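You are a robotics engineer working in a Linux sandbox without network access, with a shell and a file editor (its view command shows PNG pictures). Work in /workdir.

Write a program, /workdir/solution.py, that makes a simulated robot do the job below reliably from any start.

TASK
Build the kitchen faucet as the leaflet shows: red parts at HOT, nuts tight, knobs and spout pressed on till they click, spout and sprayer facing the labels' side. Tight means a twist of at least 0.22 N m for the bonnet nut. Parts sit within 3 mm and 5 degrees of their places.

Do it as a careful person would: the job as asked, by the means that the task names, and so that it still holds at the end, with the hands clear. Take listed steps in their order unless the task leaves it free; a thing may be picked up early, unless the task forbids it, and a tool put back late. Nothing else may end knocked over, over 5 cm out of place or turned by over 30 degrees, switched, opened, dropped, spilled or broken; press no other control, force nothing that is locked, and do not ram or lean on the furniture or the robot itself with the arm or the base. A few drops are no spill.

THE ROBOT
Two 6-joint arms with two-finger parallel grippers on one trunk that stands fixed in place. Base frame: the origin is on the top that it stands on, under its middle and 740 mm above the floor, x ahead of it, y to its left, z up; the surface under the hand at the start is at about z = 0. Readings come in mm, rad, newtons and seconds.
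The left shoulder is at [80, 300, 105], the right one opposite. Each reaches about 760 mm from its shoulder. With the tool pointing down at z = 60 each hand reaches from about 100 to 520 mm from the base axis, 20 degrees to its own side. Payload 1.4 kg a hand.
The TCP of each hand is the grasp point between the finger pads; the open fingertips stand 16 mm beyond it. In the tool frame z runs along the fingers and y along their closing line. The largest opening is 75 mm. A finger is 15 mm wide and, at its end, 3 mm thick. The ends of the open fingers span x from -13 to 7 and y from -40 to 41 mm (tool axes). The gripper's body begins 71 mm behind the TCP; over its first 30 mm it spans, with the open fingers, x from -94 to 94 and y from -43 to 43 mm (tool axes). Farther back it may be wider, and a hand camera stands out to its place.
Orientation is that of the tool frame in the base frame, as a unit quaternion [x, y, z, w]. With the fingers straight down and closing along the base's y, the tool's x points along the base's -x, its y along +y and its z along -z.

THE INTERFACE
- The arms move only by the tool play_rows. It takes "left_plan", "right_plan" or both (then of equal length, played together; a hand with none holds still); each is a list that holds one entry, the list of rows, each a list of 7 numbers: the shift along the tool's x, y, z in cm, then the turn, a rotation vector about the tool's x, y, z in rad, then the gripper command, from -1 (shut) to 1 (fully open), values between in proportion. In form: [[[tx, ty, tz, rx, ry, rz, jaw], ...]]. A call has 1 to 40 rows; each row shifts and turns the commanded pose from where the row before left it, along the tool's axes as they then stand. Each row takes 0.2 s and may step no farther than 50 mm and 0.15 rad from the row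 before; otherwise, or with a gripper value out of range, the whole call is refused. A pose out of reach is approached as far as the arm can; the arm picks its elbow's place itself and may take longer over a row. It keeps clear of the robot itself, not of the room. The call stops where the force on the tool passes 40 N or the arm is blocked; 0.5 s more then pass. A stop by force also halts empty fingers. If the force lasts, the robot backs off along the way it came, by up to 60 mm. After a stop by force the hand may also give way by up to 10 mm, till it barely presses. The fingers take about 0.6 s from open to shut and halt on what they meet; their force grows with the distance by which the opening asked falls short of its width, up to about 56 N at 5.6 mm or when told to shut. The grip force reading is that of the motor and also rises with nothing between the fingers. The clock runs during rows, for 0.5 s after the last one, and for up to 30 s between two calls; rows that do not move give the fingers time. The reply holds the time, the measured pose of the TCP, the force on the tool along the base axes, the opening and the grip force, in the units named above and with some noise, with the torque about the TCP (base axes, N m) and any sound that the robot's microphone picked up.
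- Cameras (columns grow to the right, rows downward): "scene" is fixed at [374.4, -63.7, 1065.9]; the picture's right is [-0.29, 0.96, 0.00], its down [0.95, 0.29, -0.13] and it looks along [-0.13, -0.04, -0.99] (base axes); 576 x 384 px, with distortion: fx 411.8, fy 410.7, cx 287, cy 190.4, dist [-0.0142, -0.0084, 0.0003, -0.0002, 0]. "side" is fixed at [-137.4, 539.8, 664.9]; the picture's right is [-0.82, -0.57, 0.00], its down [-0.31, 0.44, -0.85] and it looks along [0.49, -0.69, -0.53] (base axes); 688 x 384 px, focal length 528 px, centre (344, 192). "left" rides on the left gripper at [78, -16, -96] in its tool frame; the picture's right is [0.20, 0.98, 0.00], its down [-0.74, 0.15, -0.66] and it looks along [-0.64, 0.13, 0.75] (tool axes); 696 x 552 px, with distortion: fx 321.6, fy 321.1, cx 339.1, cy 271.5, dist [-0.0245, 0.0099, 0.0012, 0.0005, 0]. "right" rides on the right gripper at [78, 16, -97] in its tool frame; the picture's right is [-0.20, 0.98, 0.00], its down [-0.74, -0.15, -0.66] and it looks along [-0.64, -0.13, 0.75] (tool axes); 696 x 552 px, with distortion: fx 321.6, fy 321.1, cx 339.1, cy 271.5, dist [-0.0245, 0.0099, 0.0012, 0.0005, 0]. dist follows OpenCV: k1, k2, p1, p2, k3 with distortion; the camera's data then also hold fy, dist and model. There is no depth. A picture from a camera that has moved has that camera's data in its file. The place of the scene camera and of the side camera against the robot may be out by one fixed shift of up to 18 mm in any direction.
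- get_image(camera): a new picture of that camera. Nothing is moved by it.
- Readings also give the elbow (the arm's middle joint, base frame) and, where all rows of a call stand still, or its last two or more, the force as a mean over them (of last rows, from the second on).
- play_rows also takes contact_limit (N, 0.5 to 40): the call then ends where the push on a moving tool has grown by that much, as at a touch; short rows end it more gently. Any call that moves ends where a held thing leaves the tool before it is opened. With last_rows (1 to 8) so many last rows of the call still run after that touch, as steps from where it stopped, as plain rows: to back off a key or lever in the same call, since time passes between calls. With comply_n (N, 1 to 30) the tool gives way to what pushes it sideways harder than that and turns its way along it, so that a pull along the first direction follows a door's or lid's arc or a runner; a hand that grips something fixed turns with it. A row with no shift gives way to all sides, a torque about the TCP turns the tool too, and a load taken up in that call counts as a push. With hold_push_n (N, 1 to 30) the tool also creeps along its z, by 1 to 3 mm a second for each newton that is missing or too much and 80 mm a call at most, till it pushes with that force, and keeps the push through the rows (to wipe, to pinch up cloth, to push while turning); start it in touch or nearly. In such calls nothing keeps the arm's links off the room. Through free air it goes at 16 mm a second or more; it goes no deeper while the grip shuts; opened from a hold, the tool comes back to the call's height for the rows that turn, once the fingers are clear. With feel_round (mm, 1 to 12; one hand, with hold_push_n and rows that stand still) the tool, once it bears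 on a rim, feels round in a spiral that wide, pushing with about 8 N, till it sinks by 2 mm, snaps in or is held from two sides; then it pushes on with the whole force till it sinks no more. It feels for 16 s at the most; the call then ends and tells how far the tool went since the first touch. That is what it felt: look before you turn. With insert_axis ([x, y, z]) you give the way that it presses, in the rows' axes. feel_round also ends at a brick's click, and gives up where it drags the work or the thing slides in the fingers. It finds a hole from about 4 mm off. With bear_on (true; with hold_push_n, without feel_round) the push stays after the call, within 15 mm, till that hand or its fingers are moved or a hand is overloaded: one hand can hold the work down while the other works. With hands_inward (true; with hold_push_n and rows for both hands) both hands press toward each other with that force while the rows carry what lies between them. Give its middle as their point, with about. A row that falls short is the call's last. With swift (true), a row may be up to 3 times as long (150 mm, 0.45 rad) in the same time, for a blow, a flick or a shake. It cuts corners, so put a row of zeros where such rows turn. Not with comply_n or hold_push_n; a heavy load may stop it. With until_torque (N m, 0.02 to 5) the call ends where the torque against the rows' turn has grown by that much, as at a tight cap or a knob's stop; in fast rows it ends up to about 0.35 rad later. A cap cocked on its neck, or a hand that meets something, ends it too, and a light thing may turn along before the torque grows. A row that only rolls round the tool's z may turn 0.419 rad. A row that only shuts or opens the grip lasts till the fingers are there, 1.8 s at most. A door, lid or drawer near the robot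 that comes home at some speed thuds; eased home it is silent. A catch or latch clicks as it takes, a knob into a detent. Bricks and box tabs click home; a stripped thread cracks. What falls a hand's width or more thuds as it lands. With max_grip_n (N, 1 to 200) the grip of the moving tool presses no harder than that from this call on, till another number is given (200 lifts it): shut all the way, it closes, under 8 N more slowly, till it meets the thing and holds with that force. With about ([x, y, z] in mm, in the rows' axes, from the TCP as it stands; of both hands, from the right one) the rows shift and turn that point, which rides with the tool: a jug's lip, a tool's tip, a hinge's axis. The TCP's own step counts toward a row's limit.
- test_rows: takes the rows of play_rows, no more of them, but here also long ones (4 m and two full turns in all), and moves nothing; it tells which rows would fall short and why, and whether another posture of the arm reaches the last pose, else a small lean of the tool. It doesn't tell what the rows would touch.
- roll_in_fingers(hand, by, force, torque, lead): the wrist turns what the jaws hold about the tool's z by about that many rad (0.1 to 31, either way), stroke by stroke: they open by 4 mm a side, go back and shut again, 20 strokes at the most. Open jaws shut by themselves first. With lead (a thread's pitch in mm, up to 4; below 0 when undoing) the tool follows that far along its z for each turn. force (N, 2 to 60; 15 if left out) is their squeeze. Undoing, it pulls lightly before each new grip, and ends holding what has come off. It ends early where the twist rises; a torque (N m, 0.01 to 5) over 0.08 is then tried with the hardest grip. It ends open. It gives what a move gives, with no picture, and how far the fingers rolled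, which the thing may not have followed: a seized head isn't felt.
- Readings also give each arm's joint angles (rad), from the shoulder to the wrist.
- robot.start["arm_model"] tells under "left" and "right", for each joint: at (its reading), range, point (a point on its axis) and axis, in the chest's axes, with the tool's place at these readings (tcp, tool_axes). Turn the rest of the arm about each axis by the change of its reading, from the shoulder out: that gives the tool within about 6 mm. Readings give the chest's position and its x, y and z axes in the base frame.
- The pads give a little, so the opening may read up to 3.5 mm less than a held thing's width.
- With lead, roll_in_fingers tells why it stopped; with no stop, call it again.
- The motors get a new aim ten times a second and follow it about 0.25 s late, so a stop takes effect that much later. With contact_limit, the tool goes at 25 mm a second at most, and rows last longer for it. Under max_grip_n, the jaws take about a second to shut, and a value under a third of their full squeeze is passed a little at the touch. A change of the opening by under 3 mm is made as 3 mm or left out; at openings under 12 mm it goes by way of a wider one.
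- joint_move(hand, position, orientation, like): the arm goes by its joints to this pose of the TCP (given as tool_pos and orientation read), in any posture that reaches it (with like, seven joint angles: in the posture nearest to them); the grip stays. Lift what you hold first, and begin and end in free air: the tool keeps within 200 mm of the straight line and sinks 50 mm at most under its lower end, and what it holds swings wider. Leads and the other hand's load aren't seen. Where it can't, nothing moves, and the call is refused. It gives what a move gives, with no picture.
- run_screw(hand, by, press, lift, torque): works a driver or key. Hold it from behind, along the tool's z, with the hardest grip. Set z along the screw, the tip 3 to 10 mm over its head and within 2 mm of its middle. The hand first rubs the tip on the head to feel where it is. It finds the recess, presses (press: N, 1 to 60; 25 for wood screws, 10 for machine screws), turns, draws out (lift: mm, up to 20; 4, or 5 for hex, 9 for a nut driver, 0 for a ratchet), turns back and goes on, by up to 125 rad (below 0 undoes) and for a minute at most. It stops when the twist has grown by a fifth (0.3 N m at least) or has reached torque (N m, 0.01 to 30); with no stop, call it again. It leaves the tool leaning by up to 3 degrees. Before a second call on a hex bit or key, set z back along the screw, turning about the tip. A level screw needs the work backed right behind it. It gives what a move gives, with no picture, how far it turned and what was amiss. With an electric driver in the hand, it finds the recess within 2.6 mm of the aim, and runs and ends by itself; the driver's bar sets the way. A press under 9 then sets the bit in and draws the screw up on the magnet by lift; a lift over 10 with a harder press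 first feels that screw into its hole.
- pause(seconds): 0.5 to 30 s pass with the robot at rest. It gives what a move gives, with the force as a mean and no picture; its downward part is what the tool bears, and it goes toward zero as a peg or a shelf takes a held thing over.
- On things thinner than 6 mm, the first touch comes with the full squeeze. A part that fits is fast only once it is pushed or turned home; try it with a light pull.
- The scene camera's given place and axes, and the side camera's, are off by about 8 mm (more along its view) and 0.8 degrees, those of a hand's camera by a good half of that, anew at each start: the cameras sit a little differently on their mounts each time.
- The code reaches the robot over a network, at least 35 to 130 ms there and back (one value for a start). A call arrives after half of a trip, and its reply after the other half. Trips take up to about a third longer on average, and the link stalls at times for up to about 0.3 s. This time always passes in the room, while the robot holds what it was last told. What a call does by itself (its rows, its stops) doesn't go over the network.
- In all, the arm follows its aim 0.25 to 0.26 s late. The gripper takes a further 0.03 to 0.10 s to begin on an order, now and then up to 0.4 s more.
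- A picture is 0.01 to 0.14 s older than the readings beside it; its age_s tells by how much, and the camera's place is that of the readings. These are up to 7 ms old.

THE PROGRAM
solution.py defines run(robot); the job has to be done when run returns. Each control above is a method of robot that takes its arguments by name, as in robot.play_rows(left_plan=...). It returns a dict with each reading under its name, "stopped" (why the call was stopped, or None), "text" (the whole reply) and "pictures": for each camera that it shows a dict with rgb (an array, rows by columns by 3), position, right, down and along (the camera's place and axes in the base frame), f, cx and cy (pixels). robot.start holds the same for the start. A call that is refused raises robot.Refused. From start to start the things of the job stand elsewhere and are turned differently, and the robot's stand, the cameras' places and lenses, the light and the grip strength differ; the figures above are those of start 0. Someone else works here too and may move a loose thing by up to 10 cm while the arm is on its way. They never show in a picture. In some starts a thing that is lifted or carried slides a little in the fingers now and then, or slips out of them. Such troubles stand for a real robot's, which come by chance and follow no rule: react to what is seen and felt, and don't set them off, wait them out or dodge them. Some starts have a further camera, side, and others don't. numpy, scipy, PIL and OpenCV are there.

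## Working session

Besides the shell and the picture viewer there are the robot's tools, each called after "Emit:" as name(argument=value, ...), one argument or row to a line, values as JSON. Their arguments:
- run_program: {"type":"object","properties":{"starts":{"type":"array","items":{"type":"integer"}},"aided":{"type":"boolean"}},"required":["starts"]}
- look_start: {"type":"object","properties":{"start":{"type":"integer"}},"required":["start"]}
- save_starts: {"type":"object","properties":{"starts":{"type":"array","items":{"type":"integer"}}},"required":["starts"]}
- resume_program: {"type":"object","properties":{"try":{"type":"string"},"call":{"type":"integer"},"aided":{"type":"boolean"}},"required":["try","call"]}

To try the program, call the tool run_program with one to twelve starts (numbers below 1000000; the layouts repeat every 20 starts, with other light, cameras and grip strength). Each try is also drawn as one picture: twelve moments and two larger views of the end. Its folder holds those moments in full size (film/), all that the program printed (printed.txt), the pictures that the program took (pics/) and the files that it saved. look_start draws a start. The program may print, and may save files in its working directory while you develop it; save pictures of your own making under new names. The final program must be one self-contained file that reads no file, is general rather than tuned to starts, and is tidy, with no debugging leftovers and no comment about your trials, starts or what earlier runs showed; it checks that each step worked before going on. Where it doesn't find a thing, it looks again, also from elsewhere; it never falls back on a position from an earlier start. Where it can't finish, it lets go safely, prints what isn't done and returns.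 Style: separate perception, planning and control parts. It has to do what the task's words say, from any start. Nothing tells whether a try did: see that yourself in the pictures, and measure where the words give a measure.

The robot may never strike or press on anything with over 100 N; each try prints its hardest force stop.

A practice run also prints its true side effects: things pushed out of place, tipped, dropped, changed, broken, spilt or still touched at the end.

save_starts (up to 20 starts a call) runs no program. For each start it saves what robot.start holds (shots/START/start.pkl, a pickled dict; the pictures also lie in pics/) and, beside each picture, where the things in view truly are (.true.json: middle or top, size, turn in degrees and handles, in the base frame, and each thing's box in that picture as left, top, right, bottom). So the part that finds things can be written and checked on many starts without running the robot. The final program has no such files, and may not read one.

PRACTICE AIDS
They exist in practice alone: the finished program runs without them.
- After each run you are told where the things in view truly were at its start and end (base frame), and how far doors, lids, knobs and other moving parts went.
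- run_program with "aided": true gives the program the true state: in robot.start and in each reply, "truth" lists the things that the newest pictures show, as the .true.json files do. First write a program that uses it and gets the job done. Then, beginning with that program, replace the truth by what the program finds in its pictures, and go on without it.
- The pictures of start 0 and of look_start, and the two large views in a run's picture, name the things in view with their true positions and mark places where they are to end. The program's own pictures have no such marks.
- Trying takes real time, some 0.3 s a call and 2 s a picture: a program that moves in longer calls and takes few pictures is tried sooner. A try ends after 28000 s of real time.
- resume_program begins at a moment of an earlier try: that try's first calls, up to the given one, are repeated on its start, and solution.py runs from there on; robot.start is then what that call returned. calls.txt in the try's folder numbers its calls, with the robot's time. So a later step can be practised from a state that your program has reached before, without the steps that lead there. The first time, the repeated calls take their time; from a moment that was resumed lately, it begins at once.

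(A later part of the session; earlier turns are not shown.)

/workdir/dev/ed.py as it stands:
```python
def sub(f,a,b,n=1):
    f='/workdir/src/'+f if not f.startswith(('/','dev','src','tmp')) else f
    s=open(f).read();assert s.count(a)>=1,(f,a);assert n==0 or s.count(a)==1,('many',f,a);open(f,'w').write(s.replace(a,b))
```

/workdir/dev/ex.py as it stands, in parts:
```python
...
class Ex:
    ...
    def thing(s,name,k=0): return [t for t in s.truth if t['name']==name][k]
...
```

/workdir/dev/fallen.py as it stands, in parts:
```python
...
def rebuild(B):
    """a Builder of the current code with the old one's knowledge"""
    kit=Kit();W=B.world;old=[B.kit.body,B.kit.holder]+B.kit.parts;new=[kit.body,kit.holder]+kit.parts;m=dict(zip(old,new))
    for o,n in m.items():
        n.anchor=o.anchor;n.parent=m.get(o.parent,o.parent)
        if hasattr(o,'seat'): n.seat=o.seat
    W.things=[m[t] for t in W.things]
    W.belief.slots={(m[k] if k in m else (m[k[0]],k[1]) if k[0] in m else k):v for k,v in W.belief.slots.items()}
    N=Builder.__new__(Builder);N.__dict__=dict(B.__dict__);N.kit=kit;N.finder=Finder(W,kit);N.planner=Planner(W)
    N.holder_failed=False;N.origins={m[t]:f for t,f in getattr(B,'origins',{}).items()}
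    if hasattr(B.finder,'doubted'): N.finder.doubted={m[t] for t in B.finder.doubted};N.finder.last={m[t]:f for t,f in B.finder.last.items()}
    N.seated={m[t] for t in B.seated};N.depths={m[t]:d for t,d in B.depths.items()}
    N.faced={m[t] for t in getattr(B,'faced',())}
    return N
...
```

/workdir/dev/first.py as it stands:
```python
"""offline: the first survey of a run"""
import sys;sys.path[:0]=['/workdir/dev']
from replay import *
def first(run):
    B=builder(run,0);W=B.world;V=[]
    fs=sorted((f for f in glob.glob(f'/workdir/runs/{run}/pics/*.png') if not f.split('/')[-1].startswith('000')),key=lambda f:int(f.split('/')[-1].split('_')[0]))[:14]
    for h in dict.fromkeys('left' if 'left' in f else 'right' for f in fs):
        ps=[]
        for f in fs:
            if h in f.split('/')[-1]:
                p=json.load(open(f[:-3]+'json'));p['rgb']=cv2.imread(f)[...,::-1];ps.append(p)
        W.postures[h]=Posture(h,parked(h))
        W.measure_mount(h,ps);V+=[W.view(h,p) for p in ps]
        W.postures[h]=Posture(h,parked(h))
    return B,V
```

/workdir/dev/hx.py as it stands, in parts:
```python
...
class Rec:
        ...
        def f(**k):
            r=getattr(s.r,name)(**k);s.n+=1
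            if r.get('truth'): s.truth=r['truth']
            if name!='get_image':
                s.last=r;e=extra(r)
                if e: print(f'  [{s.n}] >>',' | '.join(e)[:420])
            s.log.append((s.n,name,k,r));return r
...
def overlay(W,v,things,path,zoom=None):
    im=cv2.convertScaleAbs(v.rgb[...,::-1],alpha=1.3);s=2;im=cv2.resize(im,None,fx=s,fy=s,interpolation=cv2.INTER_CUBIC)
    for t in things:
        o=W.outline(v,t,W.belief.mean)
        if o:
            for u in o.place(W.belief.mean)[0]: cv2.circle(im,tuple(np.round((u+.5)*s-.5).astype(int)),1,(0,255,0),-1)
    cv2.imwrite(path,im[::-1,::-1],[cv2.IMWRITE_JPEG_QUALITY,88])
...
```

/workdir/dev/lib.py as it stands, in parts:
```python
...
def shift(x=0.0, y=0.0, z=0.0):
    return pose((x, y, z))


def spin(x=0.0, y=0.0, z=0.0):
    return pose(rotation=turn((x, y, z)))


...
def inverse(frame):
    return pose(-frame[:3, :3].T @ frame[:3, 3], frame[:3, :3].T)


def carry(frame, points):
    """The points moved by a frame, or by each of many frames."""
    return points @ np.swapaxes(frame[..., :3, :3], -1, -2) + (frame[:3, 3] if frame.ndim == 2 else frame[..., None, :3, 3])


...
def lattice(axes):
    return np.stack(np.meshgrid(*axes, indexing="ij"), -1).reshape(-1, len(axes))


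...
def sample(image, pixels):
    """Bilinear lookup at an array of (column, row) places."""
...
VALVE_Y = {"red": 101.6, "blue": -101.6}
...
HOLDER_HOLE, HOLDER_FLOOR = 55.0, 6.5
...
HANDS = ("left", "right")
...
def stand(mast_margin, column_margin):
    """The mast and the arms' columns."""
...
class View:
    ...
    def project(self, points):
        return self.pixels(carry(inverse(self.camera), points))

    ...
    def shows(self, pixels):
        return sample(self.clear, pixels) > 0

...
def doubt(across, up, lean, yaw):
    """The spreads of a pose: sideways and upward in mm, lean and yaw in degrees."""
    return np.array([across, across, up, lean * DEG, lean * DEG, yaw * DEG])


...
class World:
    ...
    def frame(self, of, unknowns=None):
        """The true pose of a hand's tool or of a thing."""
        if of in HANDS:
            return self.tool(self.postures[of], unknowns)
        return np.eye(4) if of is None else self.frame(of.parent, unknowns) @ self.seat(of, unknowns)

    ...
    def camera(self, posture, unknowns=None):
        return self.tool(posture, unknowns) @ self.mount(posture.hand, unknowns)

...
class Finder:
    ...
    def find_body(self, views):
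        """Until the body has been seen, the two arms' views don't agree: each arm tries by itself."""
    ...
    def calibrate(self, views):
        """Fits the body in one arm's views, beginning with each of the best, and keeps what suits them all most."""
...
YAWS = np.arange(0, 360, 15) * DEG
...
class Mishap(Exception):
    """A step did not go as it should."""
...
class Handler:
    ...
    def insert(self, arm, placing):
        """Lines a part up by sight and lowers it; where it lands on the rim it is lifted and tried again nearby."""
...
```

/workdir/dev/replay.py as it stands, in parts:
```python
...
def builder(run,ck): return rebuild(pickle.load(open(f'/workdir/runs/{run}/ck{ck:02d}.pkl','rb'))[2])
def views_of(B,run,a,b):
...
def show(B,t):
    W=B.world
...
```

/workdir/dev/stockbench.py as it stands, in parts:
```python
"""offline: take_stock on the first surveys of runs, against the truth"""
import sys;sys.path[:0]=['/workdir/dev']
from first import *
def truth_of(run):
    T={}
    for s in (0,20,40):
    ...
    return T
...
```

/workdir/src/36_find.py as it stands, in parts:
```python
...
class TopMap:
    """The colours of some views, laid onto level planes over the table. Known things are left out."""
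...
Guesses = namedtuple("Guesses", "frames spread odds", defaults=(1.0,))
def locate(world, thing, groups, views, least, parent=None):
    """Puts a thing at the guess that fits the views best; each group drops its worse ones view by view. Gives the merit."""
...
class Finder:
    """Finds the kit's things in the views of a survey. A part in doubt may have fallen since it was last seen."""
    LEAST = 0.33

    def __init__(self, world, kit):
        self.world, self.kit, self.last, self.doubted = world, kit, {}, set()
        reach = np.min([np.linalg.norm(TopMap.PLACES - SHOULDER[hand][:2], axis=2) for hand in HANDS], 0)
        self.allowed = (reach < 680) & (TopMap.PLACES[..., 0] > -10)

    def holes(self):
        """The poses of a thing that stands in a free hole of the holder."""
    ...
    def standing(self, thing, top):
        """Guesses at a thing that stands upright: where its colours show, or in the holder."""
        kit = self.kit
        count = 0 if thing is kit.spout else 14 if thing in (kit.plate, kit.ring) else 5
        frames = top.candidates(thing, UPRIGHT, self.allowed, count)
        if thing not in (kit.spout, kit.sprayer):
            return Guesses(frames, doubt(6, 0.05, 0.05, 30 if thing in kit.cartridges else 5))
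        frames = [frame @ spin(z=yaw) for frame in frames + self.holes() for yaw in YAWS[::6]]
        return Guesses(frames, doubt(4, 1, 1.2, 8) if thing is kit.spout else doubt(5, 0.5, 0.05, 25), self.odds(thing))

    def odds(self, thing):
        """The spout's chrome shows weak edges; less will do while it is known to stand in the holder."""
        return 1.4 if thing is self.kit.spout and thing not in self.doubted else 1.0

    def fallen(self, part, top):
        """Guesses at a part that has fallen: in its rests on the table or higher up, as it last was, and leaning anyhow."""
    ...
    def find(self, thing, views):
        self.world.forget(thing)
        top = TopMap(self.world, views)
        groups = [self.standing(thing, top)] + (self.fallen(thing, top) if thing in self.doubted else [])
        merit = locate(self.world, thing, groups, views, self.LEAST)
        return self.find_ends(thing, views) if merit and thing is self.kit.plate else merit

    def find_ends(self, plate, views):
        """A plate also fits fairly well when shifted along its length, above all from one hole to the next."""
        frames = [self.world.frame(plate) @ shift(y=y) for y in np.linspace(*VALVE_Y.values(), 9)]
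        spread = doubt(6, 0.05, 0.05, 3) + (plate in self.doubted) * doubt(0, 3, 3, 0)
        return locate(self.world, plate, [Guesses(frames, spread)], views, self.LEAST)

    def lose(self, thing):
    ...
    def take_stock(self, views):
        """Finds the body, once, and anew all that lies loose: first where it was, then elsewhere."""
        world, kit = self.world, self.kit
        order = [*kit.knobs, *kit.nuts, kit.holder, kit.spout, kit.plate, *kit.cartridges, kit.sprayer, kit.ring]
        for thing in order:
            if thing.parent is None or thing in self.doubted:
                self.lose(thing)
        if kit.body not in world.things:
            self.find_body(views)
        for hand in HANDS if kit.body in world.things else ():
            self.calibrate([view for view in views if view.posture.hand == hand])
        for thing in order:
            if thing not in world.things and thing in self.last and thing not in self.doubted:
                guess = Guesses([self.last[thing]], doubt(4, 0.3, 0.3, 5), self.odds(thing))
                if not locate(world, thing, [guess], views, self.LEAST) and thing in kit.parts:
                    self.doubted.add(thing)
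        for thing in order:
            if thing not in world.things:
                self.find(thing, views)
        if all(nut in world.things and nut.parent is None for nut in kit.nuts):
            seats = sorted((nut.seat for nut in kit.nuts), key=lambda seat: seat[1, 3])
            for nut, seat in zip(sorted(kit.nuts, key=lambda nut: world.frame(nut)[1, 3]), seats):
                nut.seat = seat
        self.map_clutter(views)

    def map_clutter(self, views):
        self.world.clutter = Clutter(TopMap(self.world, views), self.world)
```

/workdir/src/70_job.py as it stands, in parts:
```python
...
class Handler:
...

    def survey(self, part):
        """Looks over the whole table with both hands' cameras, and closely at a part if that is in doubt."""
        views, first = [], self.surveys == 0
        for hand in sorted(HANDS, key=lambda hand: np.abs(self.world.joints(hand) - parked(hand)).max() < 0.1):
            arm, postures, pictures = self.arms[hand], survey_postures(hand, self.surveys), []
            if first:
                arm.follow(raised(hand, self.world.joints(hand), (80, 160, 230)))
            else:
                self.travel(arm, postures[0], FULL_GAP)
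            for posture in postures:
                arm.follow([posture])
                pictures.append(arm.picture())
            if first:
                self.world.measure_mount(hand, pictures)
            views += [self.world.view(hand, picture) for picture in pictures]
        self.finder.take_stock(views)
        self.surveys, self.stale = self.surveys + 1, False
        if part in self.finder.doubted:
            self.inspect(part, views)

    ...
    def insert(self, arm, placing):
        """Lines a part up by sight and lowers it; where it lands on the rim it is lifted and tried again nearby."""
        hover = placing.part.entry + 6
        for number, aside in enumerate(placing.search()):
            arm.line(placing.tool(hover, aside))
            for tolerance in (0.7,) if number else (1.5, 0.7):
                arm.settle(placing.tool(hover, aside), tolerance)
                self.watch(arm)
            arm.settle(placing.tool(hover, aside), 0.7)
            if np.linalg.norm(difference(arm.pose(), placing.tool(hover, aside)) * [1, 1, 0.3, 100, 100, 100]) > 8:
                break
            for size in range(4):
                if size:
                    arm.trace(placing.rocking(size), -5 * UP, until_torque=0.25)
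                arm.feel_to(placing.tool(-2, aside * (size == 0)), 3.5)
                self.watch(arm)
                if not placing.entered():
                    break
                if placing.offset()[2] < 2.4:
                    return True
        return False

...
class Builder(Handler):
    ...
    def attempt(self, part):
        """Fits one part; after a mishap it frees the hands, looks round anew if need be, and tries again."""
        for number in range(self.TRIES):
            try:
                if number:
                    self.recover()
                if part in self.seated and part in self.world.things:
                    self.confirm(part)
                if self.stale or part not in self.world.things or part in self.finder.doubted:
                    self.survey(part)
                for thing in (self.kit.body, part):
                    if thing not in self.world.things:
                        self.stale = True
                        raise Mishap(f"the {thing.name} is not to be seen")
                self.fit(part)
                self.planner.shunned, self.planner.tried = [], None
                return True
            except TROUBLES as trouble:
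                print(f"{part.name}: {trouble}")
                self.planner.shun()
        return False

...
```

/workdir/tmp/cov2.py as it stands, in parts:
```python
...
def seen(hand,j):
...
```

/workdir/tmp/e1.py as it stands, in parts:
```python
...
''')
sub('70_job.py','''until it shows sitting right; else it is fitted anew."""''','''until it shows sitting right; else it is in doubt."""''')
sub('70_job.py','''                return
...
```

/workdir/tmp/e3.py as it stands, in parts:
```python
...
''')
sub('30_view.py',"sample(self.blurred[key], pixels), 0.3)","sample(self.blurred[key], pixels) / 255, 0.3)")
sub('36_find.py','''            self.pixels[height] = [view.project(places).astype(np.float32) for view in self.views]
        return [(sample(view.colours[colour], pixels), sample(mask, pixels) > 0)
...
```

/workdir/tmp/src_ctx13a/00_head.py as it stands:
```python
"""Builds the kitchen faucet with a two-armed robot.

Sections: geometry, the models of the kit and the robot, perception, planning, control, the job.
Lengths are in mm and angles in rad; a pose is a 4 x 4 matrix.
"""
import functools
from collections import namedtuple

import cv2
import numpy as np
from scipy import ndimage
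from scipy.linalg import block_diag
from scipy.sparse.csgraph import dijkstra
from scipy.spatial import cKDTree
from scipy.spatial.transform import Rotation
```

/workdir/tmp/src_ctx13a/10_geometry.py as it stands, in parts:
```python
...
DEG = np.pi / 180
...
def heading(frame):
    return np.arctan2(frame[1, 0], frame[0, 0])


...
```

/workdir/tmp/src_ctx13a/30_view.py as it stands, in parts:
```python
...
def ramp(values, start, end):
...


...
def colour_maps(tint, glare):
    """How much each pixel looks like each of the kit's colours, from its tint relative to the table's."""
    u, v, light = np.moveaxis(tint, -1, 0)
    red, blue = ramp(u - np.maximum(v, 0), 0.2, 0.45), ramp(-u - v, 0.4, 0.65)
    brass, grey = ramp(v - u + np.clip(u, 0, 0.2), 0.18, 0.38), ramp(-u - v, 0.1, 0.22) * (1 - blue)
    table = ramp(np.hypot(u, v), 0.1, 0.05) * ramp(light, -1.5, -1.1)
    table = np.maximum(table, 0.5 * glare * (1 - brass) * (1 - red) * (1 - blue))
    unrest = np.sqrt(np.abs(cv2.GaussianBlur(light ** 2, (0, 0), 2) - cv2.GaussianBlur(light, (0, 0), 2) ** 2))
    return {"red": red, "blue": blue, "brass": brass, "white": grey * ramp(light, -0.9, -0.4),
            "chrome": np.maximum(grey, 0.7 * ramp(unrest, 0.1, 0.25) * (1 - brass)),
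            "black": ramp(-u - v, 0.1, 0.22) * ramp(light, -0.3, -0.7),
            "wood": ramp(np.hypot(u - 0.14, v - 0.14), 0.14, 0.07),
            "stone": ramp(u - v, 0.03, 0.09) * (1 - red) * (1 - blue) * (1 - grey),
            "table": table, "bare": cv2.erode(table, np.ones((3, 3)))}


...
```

```bash
cd /workdir && sleep 100; cat tmp/sb0[ab].txt | grep ^051; cat > tmp/s4.py <<'E'
import sys;sys.path[:0]=['/workdir/dev']
from stockbench import *
import lib
cm=lib.colour_maps;TINT=[]
def colour_maps(t,g): TINT.append(t);return cm(t,g)
lib.colour_maps=colour_maps
for run in sys.argv[1:]:
    TINT.clear();B,V=first(run);W,K,F,T=B.world,B.kit,B.finder,truth_of(run)
    F.find_body(V)
    for h in HANDS: F.calibrate([v for v in V if v.posture.hand==h])
    h=[v for (n,_),v in T.items() if n=='holder'][0];Fh=Z(*h['centre'][:2],h['yaw'])
    pts=carry(Fh,lattice([np.arange(-25,26,5.),np.arange(-35,36,5.),[29.5]]));side=carry(Fh,lattice([[-50,50],np.arange(-70,71,5.),[0]]))
    out=[]
    for v,t in zip(V,TINT):
        v.camera=W.camera(v.posture);p=v.project(pts);q=v.project(side);ok=v.shows(p)&(carry(inverse(v.camera),pts)[:,2]>30)
        if ok.mean()>.6: out.append('%d:%s/%s'%(V.index(v),np.round(np.median(sample(t,p[ok]),0),2),np.round(np.median(sample(t,q[v.shows(q)]),0),2)))
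    print(run,*out,flush=True)
E
OMP_NUM_THREADS=1 python3 tmp/s4.py 051_start806 038_start419 046_start639 044_start526 045_start608 047_start655 041_start521 044_start529 046_start647 037_start317
```

```text
051_start801 28s holder 0.61/0.26 4mm -1d | spout 0.74/0.29 6mm -1d | sprayer 0.55/0.00 4mm -0d
051_start807 27s holder 0.60/0.36 2mm -0d | spout 0.83/0.33 2mm -0d | sprayer 0.64/0.39 3mm -3d
051_start815 29s holder 0.59/0.29 5mm -0d | spout 0.79/0.38 4mm -0d | sprayer 0.47/0.00 3mm -22d WRONG | blue cartridge 0.56/0.19 6mm 0d
051_start806 28s holder 0.40/0.26 1mm -0d | spout 0.43/0.31 180mm 90d WRONG | side sprayer MISSING | blue cartridge 0.41/0.12 1mm 0d
051_start813 28s holder 0.69/0.33 2mm -0d | spout 0.80/0.32 2mm -0d | sprayer 0.72/0.00 2mm -1d
051_start819 28s holder 0.34/0.27 2mm -0d | spout 0.74/0.35 2mm -0d | sprayer 0.66/0.00 2mm -0d
051_start806 1:[ 0.15  0.19 -0.74]/[ 0.02  0.   -0.53] 6:[ 0.13  0.08 -0.13]/[-0.   -0.01 -0.13] 7:[ 0.11  0.09 -0.32]/[-0.    0.01 -0.48] 8:[ 0.15  0.15 -0.4 ]/[ 0.02  0.01 -0.32] 10:[ 0.14  0.17 -1.05]/[ 0.02  0.   -0.68] 11:[ 0.12  0.05 -0.29]/[ 0.01  0.01 -0.44] 12:[ 0.12  0.06 -0.17]/[ 0.01  0.01 -0.31] 13:[ 0.14  0.1  -0.25]/[ 0.01  0.01 -0.2 ]
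038_start419 7:[ 0.14  0.11 -0.23]/[ 0.01 -0.02 -0.1 ] 11:[ 0.11  0.09 -0.55]/[-0.04 -0.07 -0.4 ] 12:[ 0.1   0.03 -0.13]/[-0.03 -0.05 -0.16] 13:[ 0.12  0.08 -0.2 ]/[ 0.06  0.02 -0.14]
046_start639 6:[ 0.1   0.06 -0.21]/[ 0.   -0.01 -0.07] 7:[ 0.13  0.11 -0.21]/[-0.   -0.02 -0.09] 11:[ 0.12  0.1  -0.63]/[-0.03 -0.03 -0.59] 12:[ 0.09  0.02 -0.07]/[-0.01 -0.04 -0.16] 13:[ 0.12  0.08 -0.14]/[ 0.08  0.04 -0.12]
044_start526 1:[ 0.12  0.17 -0.65]/[ 0.01  0.01 -0.46] 6:[ 0.13  0.08 -0.15]/[ 0.   -0.01 -0.17] 7:[ 0.11  0.11 -0.32]/[-0.01  0.02 -0.41] 8:[ 0.14  0.16 -0.41]/[ 0.02  0.01 -0.33] 10:[ 0.11  0.17 -0.9 ]/[ 0.01 -0.   -0.59] 11:[ 0.1   0.05 -0.27]/[-0.    0.   -0.39] 12:[ 0.11  0.07 -0.14]/[-0.01  0.   -0.26] 13:[ 0.12  0.09 -0.23]/[-0.01  0.01 -0.21]
045_start608 1:[ 0.12  0.15 -0.64]/[ 0.02  0.04 -0.25] 7:[0.12 0.09 0.07]/[0.   0.01 0.03] 8:[ 0.14  0.14 -0.36]/[ 0.    0.01 -0.39] 10:[ 0.14  0.14 -0.53]/[ 0.01  0.   -0.36] 11:[ 0.11  0.06 -0.22]/[ 0.01 -0.   -0.34] 12:[ 0.13  0.1  -0.13]/[ 0.05  0.05 -0.22] 13:[ 0.14  0.12 -0.12]/[ 0.07  0.05 -0.18]
047_start655 6:[ 0.14  0.11 -0.14]/[ 0.07  0.06 -0.12] 7:[ 0.07  0.08 -0.47]/[-0.01 -0.02 -0.19] 8:[ 0.15  0.16 -0.55]/[ 0.01  0.02 -0.47] 10:[ 0.05  0.07 -1.07]/[-0.03 -0.03 -0.91] 11:[ 0.12  0.08 -0.49]/[ 0.01 -0.01 -0.38] 12:[ 0.12  0.07 -0.35]/[ 0.07  0.02 -0.32] 13:[ 0.13  0.1  -0.38]/[ 0.07  0.02 -0.34]
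041_start521 6:[ 0.15  0.14 -0.21]/[ 0.01  0.02 -0.32] 7:[ 0.13  0.13 -0.35]/[ 0.02  0.01 -0.35] 8:[ 0.14  0.16 -0.5 ]/[ 0.07  0.02 -0.47] 11:[ 0.12  0.12 -0.66]/[-0.01 -0.01 -0.74] 12:[ 0.13  0.1  -0.32]/[-0.   -0.   -0.41] 13:[ 0.14  0.15 -0.33]/[-0.    0.   -0.37]
044_start529 8:[ 0.13  0.12 -0.31]/[ 0.01 -0.01 -0.43] 10:[ 0.13  0.12 -0.58]/[ 0.03  0.   -0.67] 11:[ 0.09  0.03 -0.22]/[-0.01 -0.04 -0.73] 12:[ 0.09  0.02 -0.2 ]/[ 0.08  0.04 -0.07] 13:[ 0.09  0.03 -0.26]/[ 0.01 -0.01 -0.25]
046_start647 6:[ 0.1   0.12 -0.48]/[-0.01 -0.02 -0.39] 7:[ 0.13  0.14 -0.26]/[ 0.02  0.01 -0.25] 11:[ 0.07  0.1  -0.65]/[-0.03 -0.04 -0.56] 12:[ 0.11  0.1  -0.25]/[-0.01 -0.02 -0.29] 13:[ 0.13  0.14 -0.26]/[-0.01 -0.01 -0.28]
037_start317 6:[ 0.14  0.11 -0.13]/[ 0.    0.01 -0.16] 8:[ 0.15  0.17 -0.32]/[ 0.03  0.02 -0.24] 10:[ 0.12  0.16 -0.84]/[ 0.01  0.01 -0.64] 11:[ 0.12  0.08 -0.26]/[ 0.01 -0.   -0.35] 12:[ 0.13  0.09 -0.18]/[ 0.   -0.   -0.26] 13:[ 0.14  0.13 -0.21]/[-0.  -0.  -0.3]
```

```bash
cd /workdir && cat > tmp/e2.py <<'E'
import sys;sys.path.insert(0,'dev')
from ed import sub
sub('30_view.py','ramp(np.hypot(u - 0.14, v - 0.14), 0.14, 0.07)','ramp(np.hypot(u - 0.13, v - 0.11), 0.135, 0.07)')
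sub('36_find.py','''        if thing not in (kit.spout, kit.sprayer):
            return Guesses(frames, doubt(6, 0.05, 0.05, 30 if thing in kit.cartridges else 5))
        frames = [frame @ spin(z=yaw) for frame in frames + self.holes() for yaw in YAWS[::6]]
        return Guesses(frames, doubt(4, 1, 1.2, 8) if thing is kit.spout else doubt(5, 0.5, 0.05, 25), self.odds(thing))

    def odds(self, thing):
        """The spout's chrome shows weak edges; less will do while it is known to stand in the holder."""
        return 1.4 if thing is self.kit.spout and thing not in self.doubted else 1.0
''','''        if thing not in kit.swivelling:
            return Guesses(frames, doubt(6, 0.05, 0.05, 30 if thing in kit.cartridges else 5), self.odds(thing))
        yaws, spread = (YAWS, doubt(3, 1, 0.8, 4)) if thing is kit.spout else (YAWS[::3], doubt(5, 0.5, 0.05, 15))
        return Guesses([frame @ spin(z=yaw) for frame in frames + self.holes() for yaw in yaws], spread, self.odds(thing))

    def odds(self, thing):
        """The holder's wood and the spout's chrome show weak edges; less will do while they are known to stand."""
        return 1.25 if thing in (self.kit.holder, self.kit.spout) and thing not in self.doubted else 1.0
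''')
sub('36_find.py','kit.holder, kit.spout, kit.plate, *kit.cartridges, kit.sprayer, kit.ring]','kit.holder, kit.sprayer, kit.spout, kit.plate, *kit.cartridges, kit.ring]')
E
python3 tmp/e2.py && python3 build.py && export OMP_NUM_THREADS=1 && (python3 dev/stockbench.py 051_start806 038_start419 044_start526 047_start652 038_start415 033_start6 > tmp/sb1a.txt 2>&1 & python3 dev/stockbench.py 051_start819 046_start639 031_start12 033_start9 045_start619 031_start10 > tmp/sb1b.txt 2>&1; wait) ; cat tmp/sb1[ab].txt
```

```text
051_start806 32s holder 0.52/0.26 1mm -0d | spout 0.67/0.28 1mm -0d | sprayer 0.63/0.28 2mm -1d | blue cartridge 0.41/0.12 1mm 0d
038_start419 32s holder 0.49/0.34 3mm 0d | spout 0.58/0.00 4mm -0d | sprayer 0.62/0.00 2mm -0d | blue cartridge 0.37/0.16 2mm 0d
044_start526 33s holder 0.53/0.29 1mm -0d | spout 0.70/0.00 1mm -0d | sprayer 0.66/0.00 1mm -1d
047_start652 34s holder 0.79/0.27 1mm 1d | spout 0.68/0.00 1mm 0d | sprayer 0.65/0.36 1mm 0d
038_start415 34s holder 0.80/0.27 4mm 0d | spout 0.55/0.34 5mm 2d | sprayer 0.71/0.00 4mm 1d
033_start6 31s holder 0.52/0.22 6mm -0d | spout 0.64/0.33 4mm -0d | sprayer 0.66/0.00 4mm -1d | blue cartridge 0.40/0.09 4mm 0d
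051_start819 32s holder 0.41/0.32 16mm -0d WRONG | spout 0.62/0.34 3mm -0d | sprayer 0.66/0.00 3mm -1d | blue cartridge 0.44/0.21 3mm 0d
046_start639 32s holder 0.59/0.35 3mm 0d | spout 0.69/0.00 3mm 0d | sprayer 0.61/0.00 3mm 2d
031_start12 36s holder 0.77/0.22 2mm 0d | spout 0.65/0.30 2mm 0d | sprayer 0.66/0.00 2mm 0d | blue cartridge 0.42/0.13 3mm 0d
033_start9 34s holder 0.58/0.27 17mm -0d WRONG | spout 0.69/0.30 3mm -0d | sprayer 0.65/0.29 4mm -1d
045_start619 31s holder 0.53/0.32 3mm -0d | spout 0.60/0.00 3mm -1d | sprayer 0.52/0.00 3mm -0d | blue cartridge 0.41/0.10 1mm 0d
031_start10 34s holder 0.79/0.35 4mm -0d | spout 0.70/0.00 4mm -0d | sprayer 0.50/0.00 3mm 4d
```

```bash
cd /workdir && cat > tmp/e3.py <<'E'
import sys;sys.path.insert(0,'dev')
from ed import sub
sub('36_find.py','''        """The holder's wood and the spout's chrome show weak edges; less will do while they are known to stand."""
        return 1.25 if thing in (self.kit.holder, self.kit.spout) and thing not in self.doubted else 1.0
''','''        """Wood and chrome show weak edges, and a cartridge little colour: less will do while they are known to stand."""
        faint = self.kit.holder, self.kit.spout, *self.kit.cartridges
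        return 1.25 if thing in faint and thing not in self.doubted else 1.0
''')
sub('36_find.py','''        return self.find_ends(thing, views) if merit and thing is self.kit.plate else merit

    def find_ends(self, plate, views):
        """A plate also fits fairly well when shifted along its length, above all from one hole to the next."""
        frames = [self.world.frame(plate) @ shift(y=y) for y in np.linspace(*VALVE_Y.values(), 9)]
        spread = doubt(6, 0.05, 0.05, 3) + (plate in self.doubted) * doubt(0, 3, 3, 0)
        return locate(self.world, plate, [Guesses(frames, spread)], views, self.LEAST)
''','''        return self.find_ends(thing, views) if merit and thing in (self.kit.plate, self.kit.holder) else merit

    def find_ends(self, thing, views):
        """A long thing also fits fairly well when shifted along its length, above all from one hole to the next."""
        reach = VALVE_Y["red"] if thing is self.kit.plate else HOLDER_HOLE
        frames = [self.world.frame(thing) @ shift(y=y) for y in np.linspace(-reach, reach, 9)]
        spread = doubt(6, 0.05, 0.05, 3) + (thing in self.doubted) * doubt(0, 3, 3, 0)
        return locate(self.world, thing, [Guesses(frames, spread, self.odds(thing))], views, self.LEAST)
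''')
E
python3 tmp/e3.py && python3 build.py && export OMP_NUM_THREADS=1 && (python3 dev/stockbench.py 051_start819 038_start419 038_start415 > tmp/sb1a.txt 2>&1 & python3 dev/stockbench.py 033_start9 033_start6 046_start649 > tmp/sb1b.txt 2>&1; wait) ; cat tmp/sb1[ab].txt;  sed -n 112,130p runs/051_start806/log.txt | cut -c1-200; grep -n "find holder\|find spout \|find side\|MISSING" runs/051_start806/log.txt | cut -c1-120
```

```text
051_start819 34s holder 0.54/0.36 4mm 0d | spout 0.67/0.00 4mm -0d | sprayer 0.66/0.00 4mm 0d
038_start419 33s holder 0.49/0.34 3mm -0d | spout 0.57/0.00 4mm -0d | sprayer 0.62/0.00 2mm -0d
038_start415 36s holder 0.79/0.27 4mm -0d | spout 0.56/0.35 5mm 2d | sprayer 0.72/0.00 4mm 1d
033_start9 36s holder 0.75/0.27 1mm 0d | spout 0.69/0.00 1mm -0d | sprayer 0.65/0.30 1mm -1d
033_start6 32s holder 0.51/0.22 3mm -0d | spout 0.64/0.32 2mm -0d | sprayer 0.67/0.00 2mm -1d
046_start649 36s holder 0.77/0.39 1mm 0d | spout 0.69/0.00 1mm 0d | sprayer 0.65/0.00 1mm -0d
[190 377s]   plan blue cartridge -> body right 10.2 0s
[190 377s]   plan blue cartridge -> table right 2.9 25s
[190 377s]   plan blue cartridge -> table right 2.9 24s
[190 377s]   route r [16]
[192 410s]    see r body 0.79/0.4 1.0mm 0.1d; deck plate 0.46/0.7 0.1mm 0.0d; spout ring 0.68/1.0 0.2mm 0.2d; blue cartridge 0.63/1.0 0.8mm 0.4d; blue cartridge 0.64/1.0 0.7mm 0.5d
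[192 410s]   plan blue cartridge -> table right 2.8 22s
[192 410s]   route r [22]
[195 434s]    see r body 0.69/0.4 0.9mm 0.1d; deck plate 0.47/0.3 0.1mm 0.0d; spout ring 0.70/1.0 0.7mm 0.1d; blue cartridge 0.65/1.0 0.5mm 0.1d; blue cartridge 0.63/1.0 0.4mm 0.2d
[196 436s]   felt [-0.6 -1.0 -1.0] [-0.2 0.4 -0.1] F [0.5, -0.9, 3.3]
[196 436s]  reached blue cartridge right cost 2.8 pitch 48 head 81 lean -42 [-6.5 0.0 52.7] goal None miss [-0.6 -1.0 -1.0]
[197 437s]   gap 10.5 51.9
[199 438s]    see r blue cartridge 0.52/0.3 0.8mm 0.7d; blue cartridge 0.49/0.3 1.1mm 1.0d; blue cartridge 0.63/0.3 0.2mm 0.3d; body 0.77/0.5 1.1mm 0.1d; deck plate 0.58/0.9 0.0mm 0.0d; spout ring 0.7
[199 438s]   route r [26, 30]
[201 445s]    see r blue cartridge 0.94/0.3 0.5mm 0.5d; blue cartridge 0.92/0.3 0.8mm 0.9d; body 0.69/0.3 1.9mm 0.3d; deck plate 0.43/0.5 0.0mm 0.0d; red cartridge 0.73/0.5 0.1mm 0.0d
[204 449s]   felt [1.5 -1.4 5.2] [-0.6 -0.6 0.4] F [-0.1, 0.1, 3.1]
[204 449s]   down blue cartridge [240.0 -60.0 0.0] tilt 0 is 1 pitch 43
[205 450s]   bear 0 moved [0.1 -0.4 0.5] [-0.2 -0.2 0.1] F [-0.2, 1.1, 1.6] T [0.01, 0.01, 0.0]
[208 452s]    see r body 0.75/0.3 1.5mm 0.2d; deck plate 0.28/0.4 0.0mm 0.0d; blue cartridge 0.68/0.8 2.7mm 0.4d; blue cartridge 0.68/0.8 2.7mm 2.5d
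[209 454s]   route r [40, 40]
2:[33 53s]   find holder 0.4 [325.3 -363.2 14.7] tilt 0 4s
3:[33 53s]   find spout 0.43 [216.8 -397.9 100.1] tilt 0 8s
5:[33 53s]   find side sprayer 0.0 11s
7:[33 53s] MISSING ['side sprayer']
100:[185 323s]   find holder 0.0 1s
101:[185 323s]   find spout 0.0 12s
103:[185 323s]   find side sprayer 0.0 3s
105:[185 323s] MISSING ['holder', 'spout', 'side sprayer']
132:[242 507s]   find holder 0.0 1s
133:[242 507s]   find spout 0.0 13s
135:[242 507s]   find side sprayer 0.0 3s
137:[242 507s] MISSING ['holder', 'spout', 'side sprayer']
437:[688 1231s]   find holder 0.0 1s
438:[688 1231s]   find spout 0.36 [361.8 -236.6 37.8] tilt 74 13s
439:[688 1231s]   find side sprayer 0.0 3s
441:[688 1231s] MISSING ['holder', 'side sprayer']
526:[842 1519s]   find holder 0.0 1s
527:[842 1519s]   find spout 0.45 [355.6 -232.5 64.3] tilt 80 16s
528:[842 1519s]   find side sprayer 0.0 3s
530:[842 1519s] MISSING ['holder', 'side sprayer']
660:[1026 1890s]   find holder 0.0 1s
661:[1026 1890s]   find spout 0.46 [355.2 -232.5 65.4] tilt 81 15s
662:[1026 1890s]   find side sprayer 0.0 3s
664:[1026 1890s] MISSING ['holder', 'side sprayer']
687:[1080 2037s]   find holder 0.0 1s
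688:[1080 2037s]   find spout 0.41 [356.1 -233.5 70.5] tilt 84 16s
689:[1080 2037s]   find side sprayer 0.0 3s
691:[1080 2037s] MISSING ['holder', 'side sprayer']
719:[1135 2198s]   find holder 0.0 1s
720:[1135 2198s]   find spout 0.44 [355.7 -233.7 70.1] tilt 82 14s
721:[1135 2198s]   find side sprayer 0.0 3s
723:[1135 2198s] MISSING ['holder', 'side sprayer']
753:[1197 2379s]   find holder 0.0 1s
754:[1197 2379s]   find spout 0.42 [356.2 -234.0 70.4] tilt 83 15s
755:[1197 2379s]   find side sprayer 0.0 3s
757:[1197 2379s] MISSING ['holder', 'side sprayer']
839:[1350 2708s]   find holder 0.0 1s
840:[1350 2708s]   find spout 0.44 [356.3 -234.8 70.8] tilt 82 13s
841:[1350 2708s]   find side sprayer 0.0 3s
843:[1350 2708s] MISSING ['holder', 'side sprayer']
900:[1440 2936s]   find holder 0.0 1s
901:[1440 2936s]   find spout 0.42 [356.6 -233.8 70.2] tilt 85 15s
902:[1440 2936s]   find side sprayer 0.0 3s
904:[1440 2936s] MISSING ['holder', 'side sprayer']
932:[1502 3055s]   find holder 0.0 1s
933:[1502 3055s]   find spout 0.44 [356.2 -234.8 70.3] tilt 82 13s
934:[1502 3055s]   find side sprayer 0.0 3s
936:[1502 3055s] MISSING ['holder', 'side sprayer']
939:[1505 3084s]   find spout 0.41 [355.9 -234.3 68.6] tilt 81 14s
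943:[1510 3118s]   find spout 0.39 [356.3 -234.8 70.4] tilt 82 16s
1000:[1595 3285s]   find holder 0.0 2s
1001:[1595 3285s]   find side sprayer 0.0 3s
1003:[1595 3285s] MISSING ['holder', 'side sprayer']
1009:[1629 3349s]   find holder 0.0 1s
1010:[1629 3349s]   find side sprayer 0.0 3s
1012:[1629 3349s] MISSING ['holder', 'side sprayer']
1018:[1665 3417s]   find holder 0.0 1s
1019:[1665 3417s]   find side sprayer 0.0 3s
1021:[1665 3417s] MISSING ['holder', 'side sprayer']
1027:[1699 3480s]   find holder 0.0 1s
1028:[1699 3480s]   find side sprayer 0.0 3s
1030:[1699 3480s] MISSING ['holder', 'side sprayer']
1036:[1735 3547s]   find holder 0.0 1s
1037:[1735 3547s]   find side sprayer 0.0 3s
1039:[1735 3547s] MISSING ['holder', 'side sprayer']
1045:[1769 3609s]   find holder 0.0 1s
1046:[1769 3609s]   find side sprayer 0.0 3s
1048:[1769 3609s] MISSING ['holder', 'side sprayer']
1054:[1805 3678s]   find holder 0.0 1s
1055:[1805 3678s]   find side sprayer 0.0 3s
1057:[1805 3678s] MISSING ['holder', 'side sprayer']
1063:[1839 3740s]   find holder 0.0 1s
1064:[1839 3740s]   find side sprayer 0.0 3s
1066:[1839 3740s] MISSING ['holder', 'side sprayer']
1072:[1875 3807s]   find holder 0.0 1s
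1073:[1875 3807s]   find side sprayer 0.0 3s
1075:[1875 3807s] MISSING ['holder', 'side sprayer']
1081:[1909 3870s]   find holder 0.0 1s
1082:[1909 3870s]   find side sprayer 0.0 3s
1084:[1909 3870s] MISSING ['holder', 'side sprayer']
```

```bash
cd /workdir && cat > tmp/e4.py <<'E'
import sys;sys.path.insert(0,'dev')
from ed import sub
sub('00_head.py','from collections import namedtuple','from collections import defaultdict, namedtuple')
sub('36_find.py','''        self.world, self.kit, self.last, self.doubted = world, kit, {}, set()
''','''        self.world, self.kit, self.doubted, self.missing = world, kit, set(), set()
        self.last = defaultdict(functools.partial(pose, TopMap.PLACES.mean((0, 1)) @ np.eye(2, 3)))
''')
sub('36_find.py','''        """Finds the body, once, and anew all that lies loose: first where it was, then elsewhere."""
''','''        """Finds the body, once, and anew all that lies loose: first where it was, then elsewhere.
        Tells whether all is there that was not missing before."""
''')
sub('36_find.py','''                nut.seat = seat
        self.map_clutter(views)
''','''                nut.seat = seat
        self.map_clutter(views)
        missed, self.missing = self.missing, {kit.body, *order} - set(world.things)
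        return self.missing <= missed
''')
sub('70_job.py','''    def survey(self, part):
        """Looks over the whole table with both hands' cameras, and closely at a part if that is in doubt."""
''','''    def look_round(self):
        """Views of the whole table from both hands' cameras."""
''')
sub('70_job.py','''        self.finder.take_stock(views)
        self.surveys, self.stale = self.surveys + 1, False
        if part in self.finder.doubted:
''','''        self.surveys += 1
        return views

    def survey(self, part):
        """Looks over the table, a second time if a thing has gone missing, and closely at a part if that is in doubt."""
        views = self.look_round()
        if not self.finder.take_stock(views):
            views += self.look_round()
            self.finder.take_stock(views)
        self.stale = False
        if part in self.finder.doubted:
''')
sub('70_job.py','''[1, 1, 0.3, 100, 100, 100]) > 8:
                break
''','''[1, 1, 0.3, 100, 100, 100]) > 8:
                self.stale = True
                break
''')
sub('70_job.py','''                for thing in (self.kit.body, part):
                    if thing not in self.world.things:
                        self.stale = True
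                        raise Mishap(f"the {thing.name} is not to be seen")
''','''                if self.kit.body not in self.world.things:
                    self.stale = True
                    raise Mishap("the body is not to be seen")
                if part not in self.world.things:
                    self.finder.doubted.add(part)
                    raise Mishap(f"the {part.name} is not to be seen")
''')
sub('dev/fallen.py',"N.finder.last={m[t]:f for t,f in B.finder.last.items()}","N.finder.last.update({m[t]:f for t,f in B.finder.last.items()})")
E
python3 tmp/e4.py && python3 build.py && grep -n -A6 "^def pose\|^def shift" src/10_geometry.py && cat > tmp/s5.py <<'E'
import sys;sys.path[:0]=['/workdir/dev']
from replay import *
run='051_start806';B=builder(run,2);W,K,F=B.world,B.kit,B.finder
V=views_of(B,run,151,185);print(len(V))
F.doubted.add(K.cartridges[1]);f=F.find
F.find=lambda t,v:(lambda r:(print(t.name,round(r,2),show(B,t),round(heading(W.frame(t))/DEG) if r else ''),r)[1])(f(t,v))
print(F.take_stock(V),[t.name for t in F.missing],[t.name for t in F.doubted])
for t in (K.holder,K.spout,K.sprayer): print(show(B,t))
for k in (1,2,5,6): overlay(W,V[k],[t for t in [K.spout,K.holder,K.sprayer] if t in W.things],f'tmp/o{k:02d}.jpg')
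E
OMP_NUM_THREADS=1 python3 tmp/s5.py && python3 mont.py tmp/a.png 2 0.6 tmp/o0[1256].jpg
```

```text
10:def pose(position=(0, 0, 0), rotation=None):
11-    out = np.eye(4)
12-    out[:3, 3] = position
13-    if rotation is not None:
14-        out[:3, :3] = rotation
15-    return out
16-
--
26:def shift(x=0.0, y=0.0, z=0.0):
27-    return pose((x, y, z))
28-
29-
30-def spin(x=0.0, y=0.0, z=0.0):
31-    return pose(rotation=turn((x, y, z)))
32-
--
39:def pose_array(positions, rotations):
40-    out = np.tile(np.eye(4), (len(rotations), 1, 1))
41-    out[:, :3, :3], out[:, :3, 3] = rotations, positions
42-    return out
43-
44-
45-def nudged(frame, vector):
14
side sprayer 0.0 side sprayer none 
spout 0.0 spout none 
blue cartridge 0.59 blue cartridge [ 207. -205.   10.] tilt 90 78
False ['spout', 'side sprayer'] ['spout', 'blue cartridge']
holder [ 325. -362.   15.] tilt 0
spout none
side sprayer none
```

View /workdir/tmp/a.png

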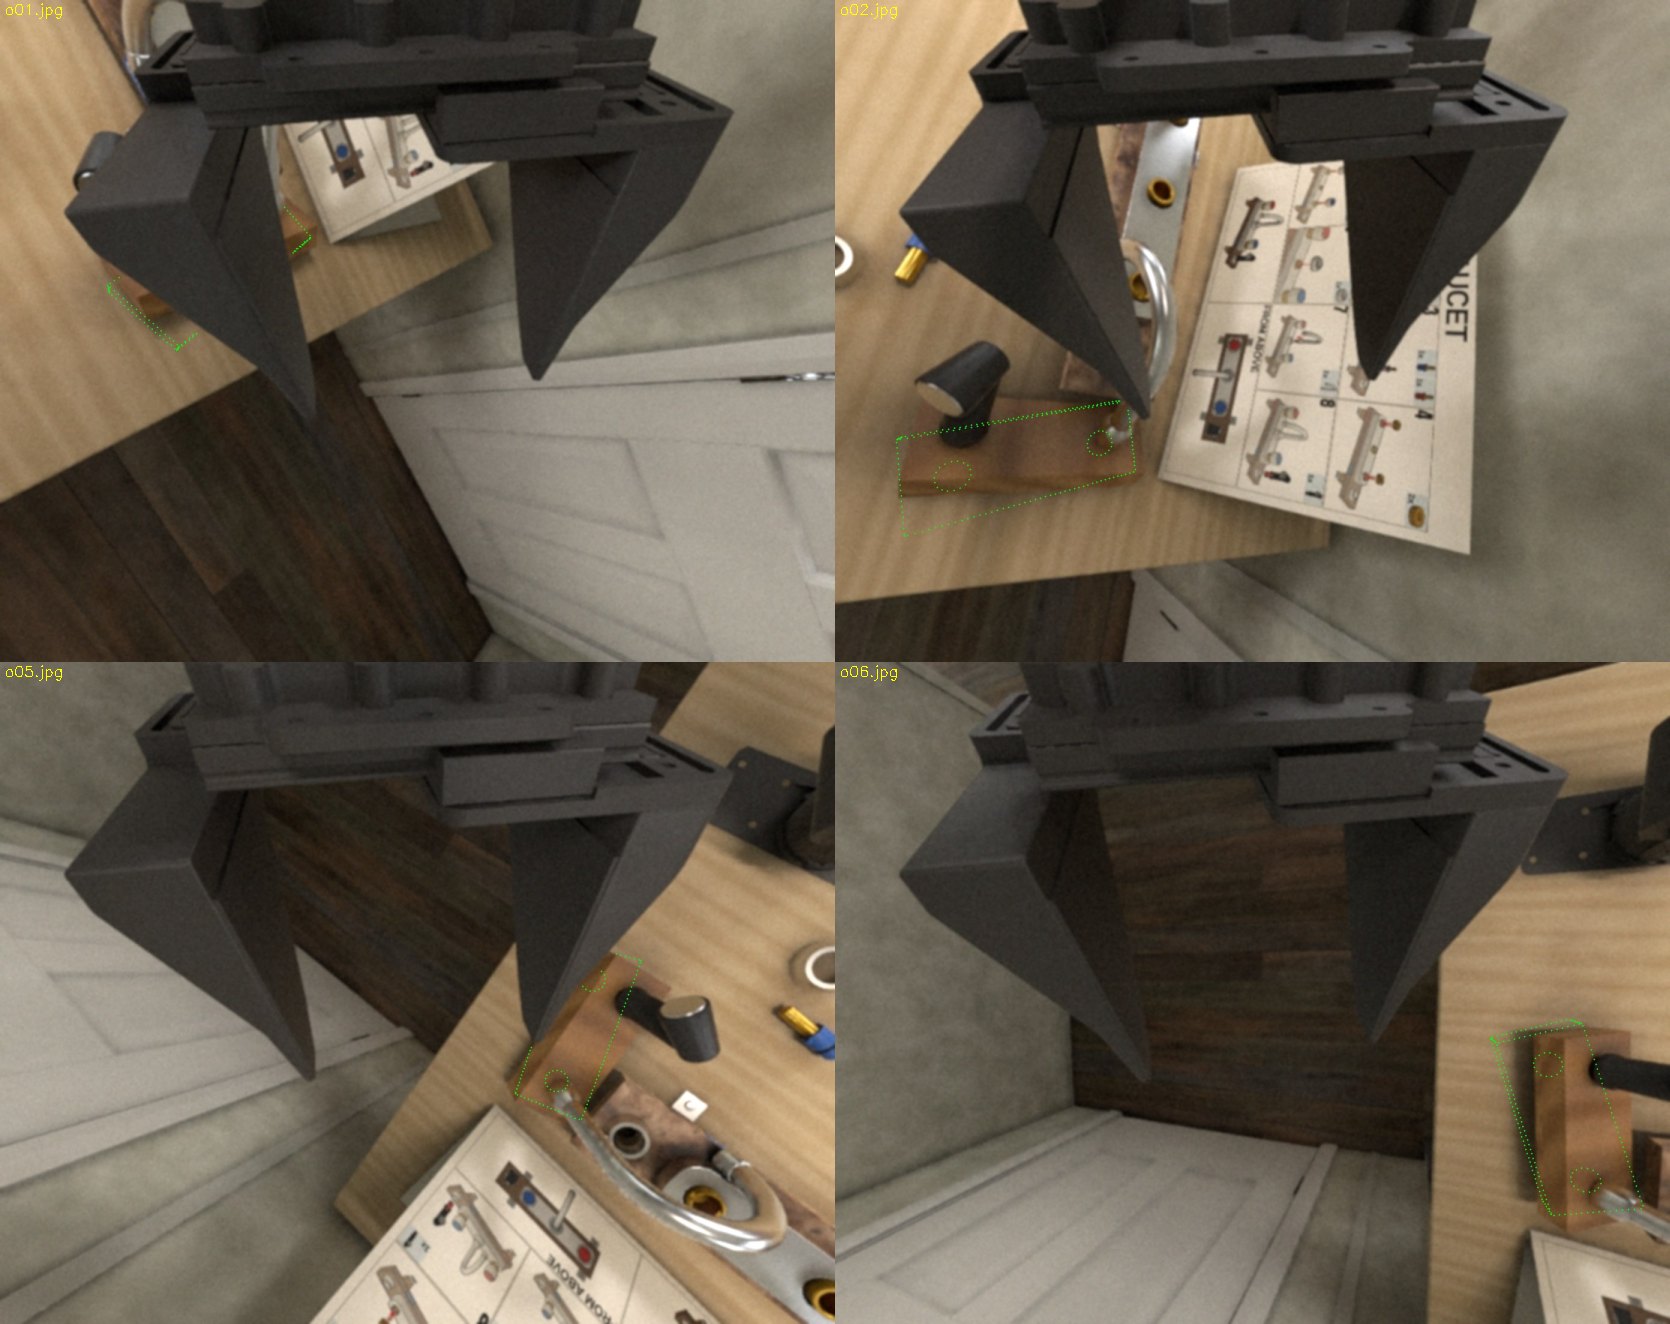

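```bash
cd /workdir && cat > tmp/e5.py <<'E'
import sys;sys.path.insert(0,'dev')
from ed import sub
sub('36_find.py','''doubt(4, 0.3, 0.3, 5), self.odds(thing))
''','''doubt(4, 0.3, 0.3, 5), self.odds(thing) if thing is kit.spout else 1.0)
''')
sub('36_find.py','''        self.last = defaultdict(functools.partial(pose, TopMap.PLACES.mean((0, 1)) @ np.eye(2, 3)))
''','''        self.last = defaultdict(functools.partial(shift, *TopMap.PLACES.mean((0, 1))))
''')
sub('36_find.py','''    """Finds the kit's things in the views of a survey. A part in doubt may have fallen since it was last seen."""
''','''    """Finds the kit's things in the views of a survey. A part in doubt may have fallen since it was last seen;
    if it never was, the search spreads from the middle of the table."""
''')
E
python3 tmp/e5.py && python3 build.py && export OMP_NUM_THREADS=1; (python3 dev/stockbench.py 0 2 > tmp/sb2a.txt 2>&1 & python3 dev/stockbench.py 1 2 > tmp/sb2b.txt 2>&1; wait); cat tmp/sb2[ab].txt
```

```text
Still running in the background as job /tmp/bash_jobs.1000/c8d9576befd4 (pid 27230).
```

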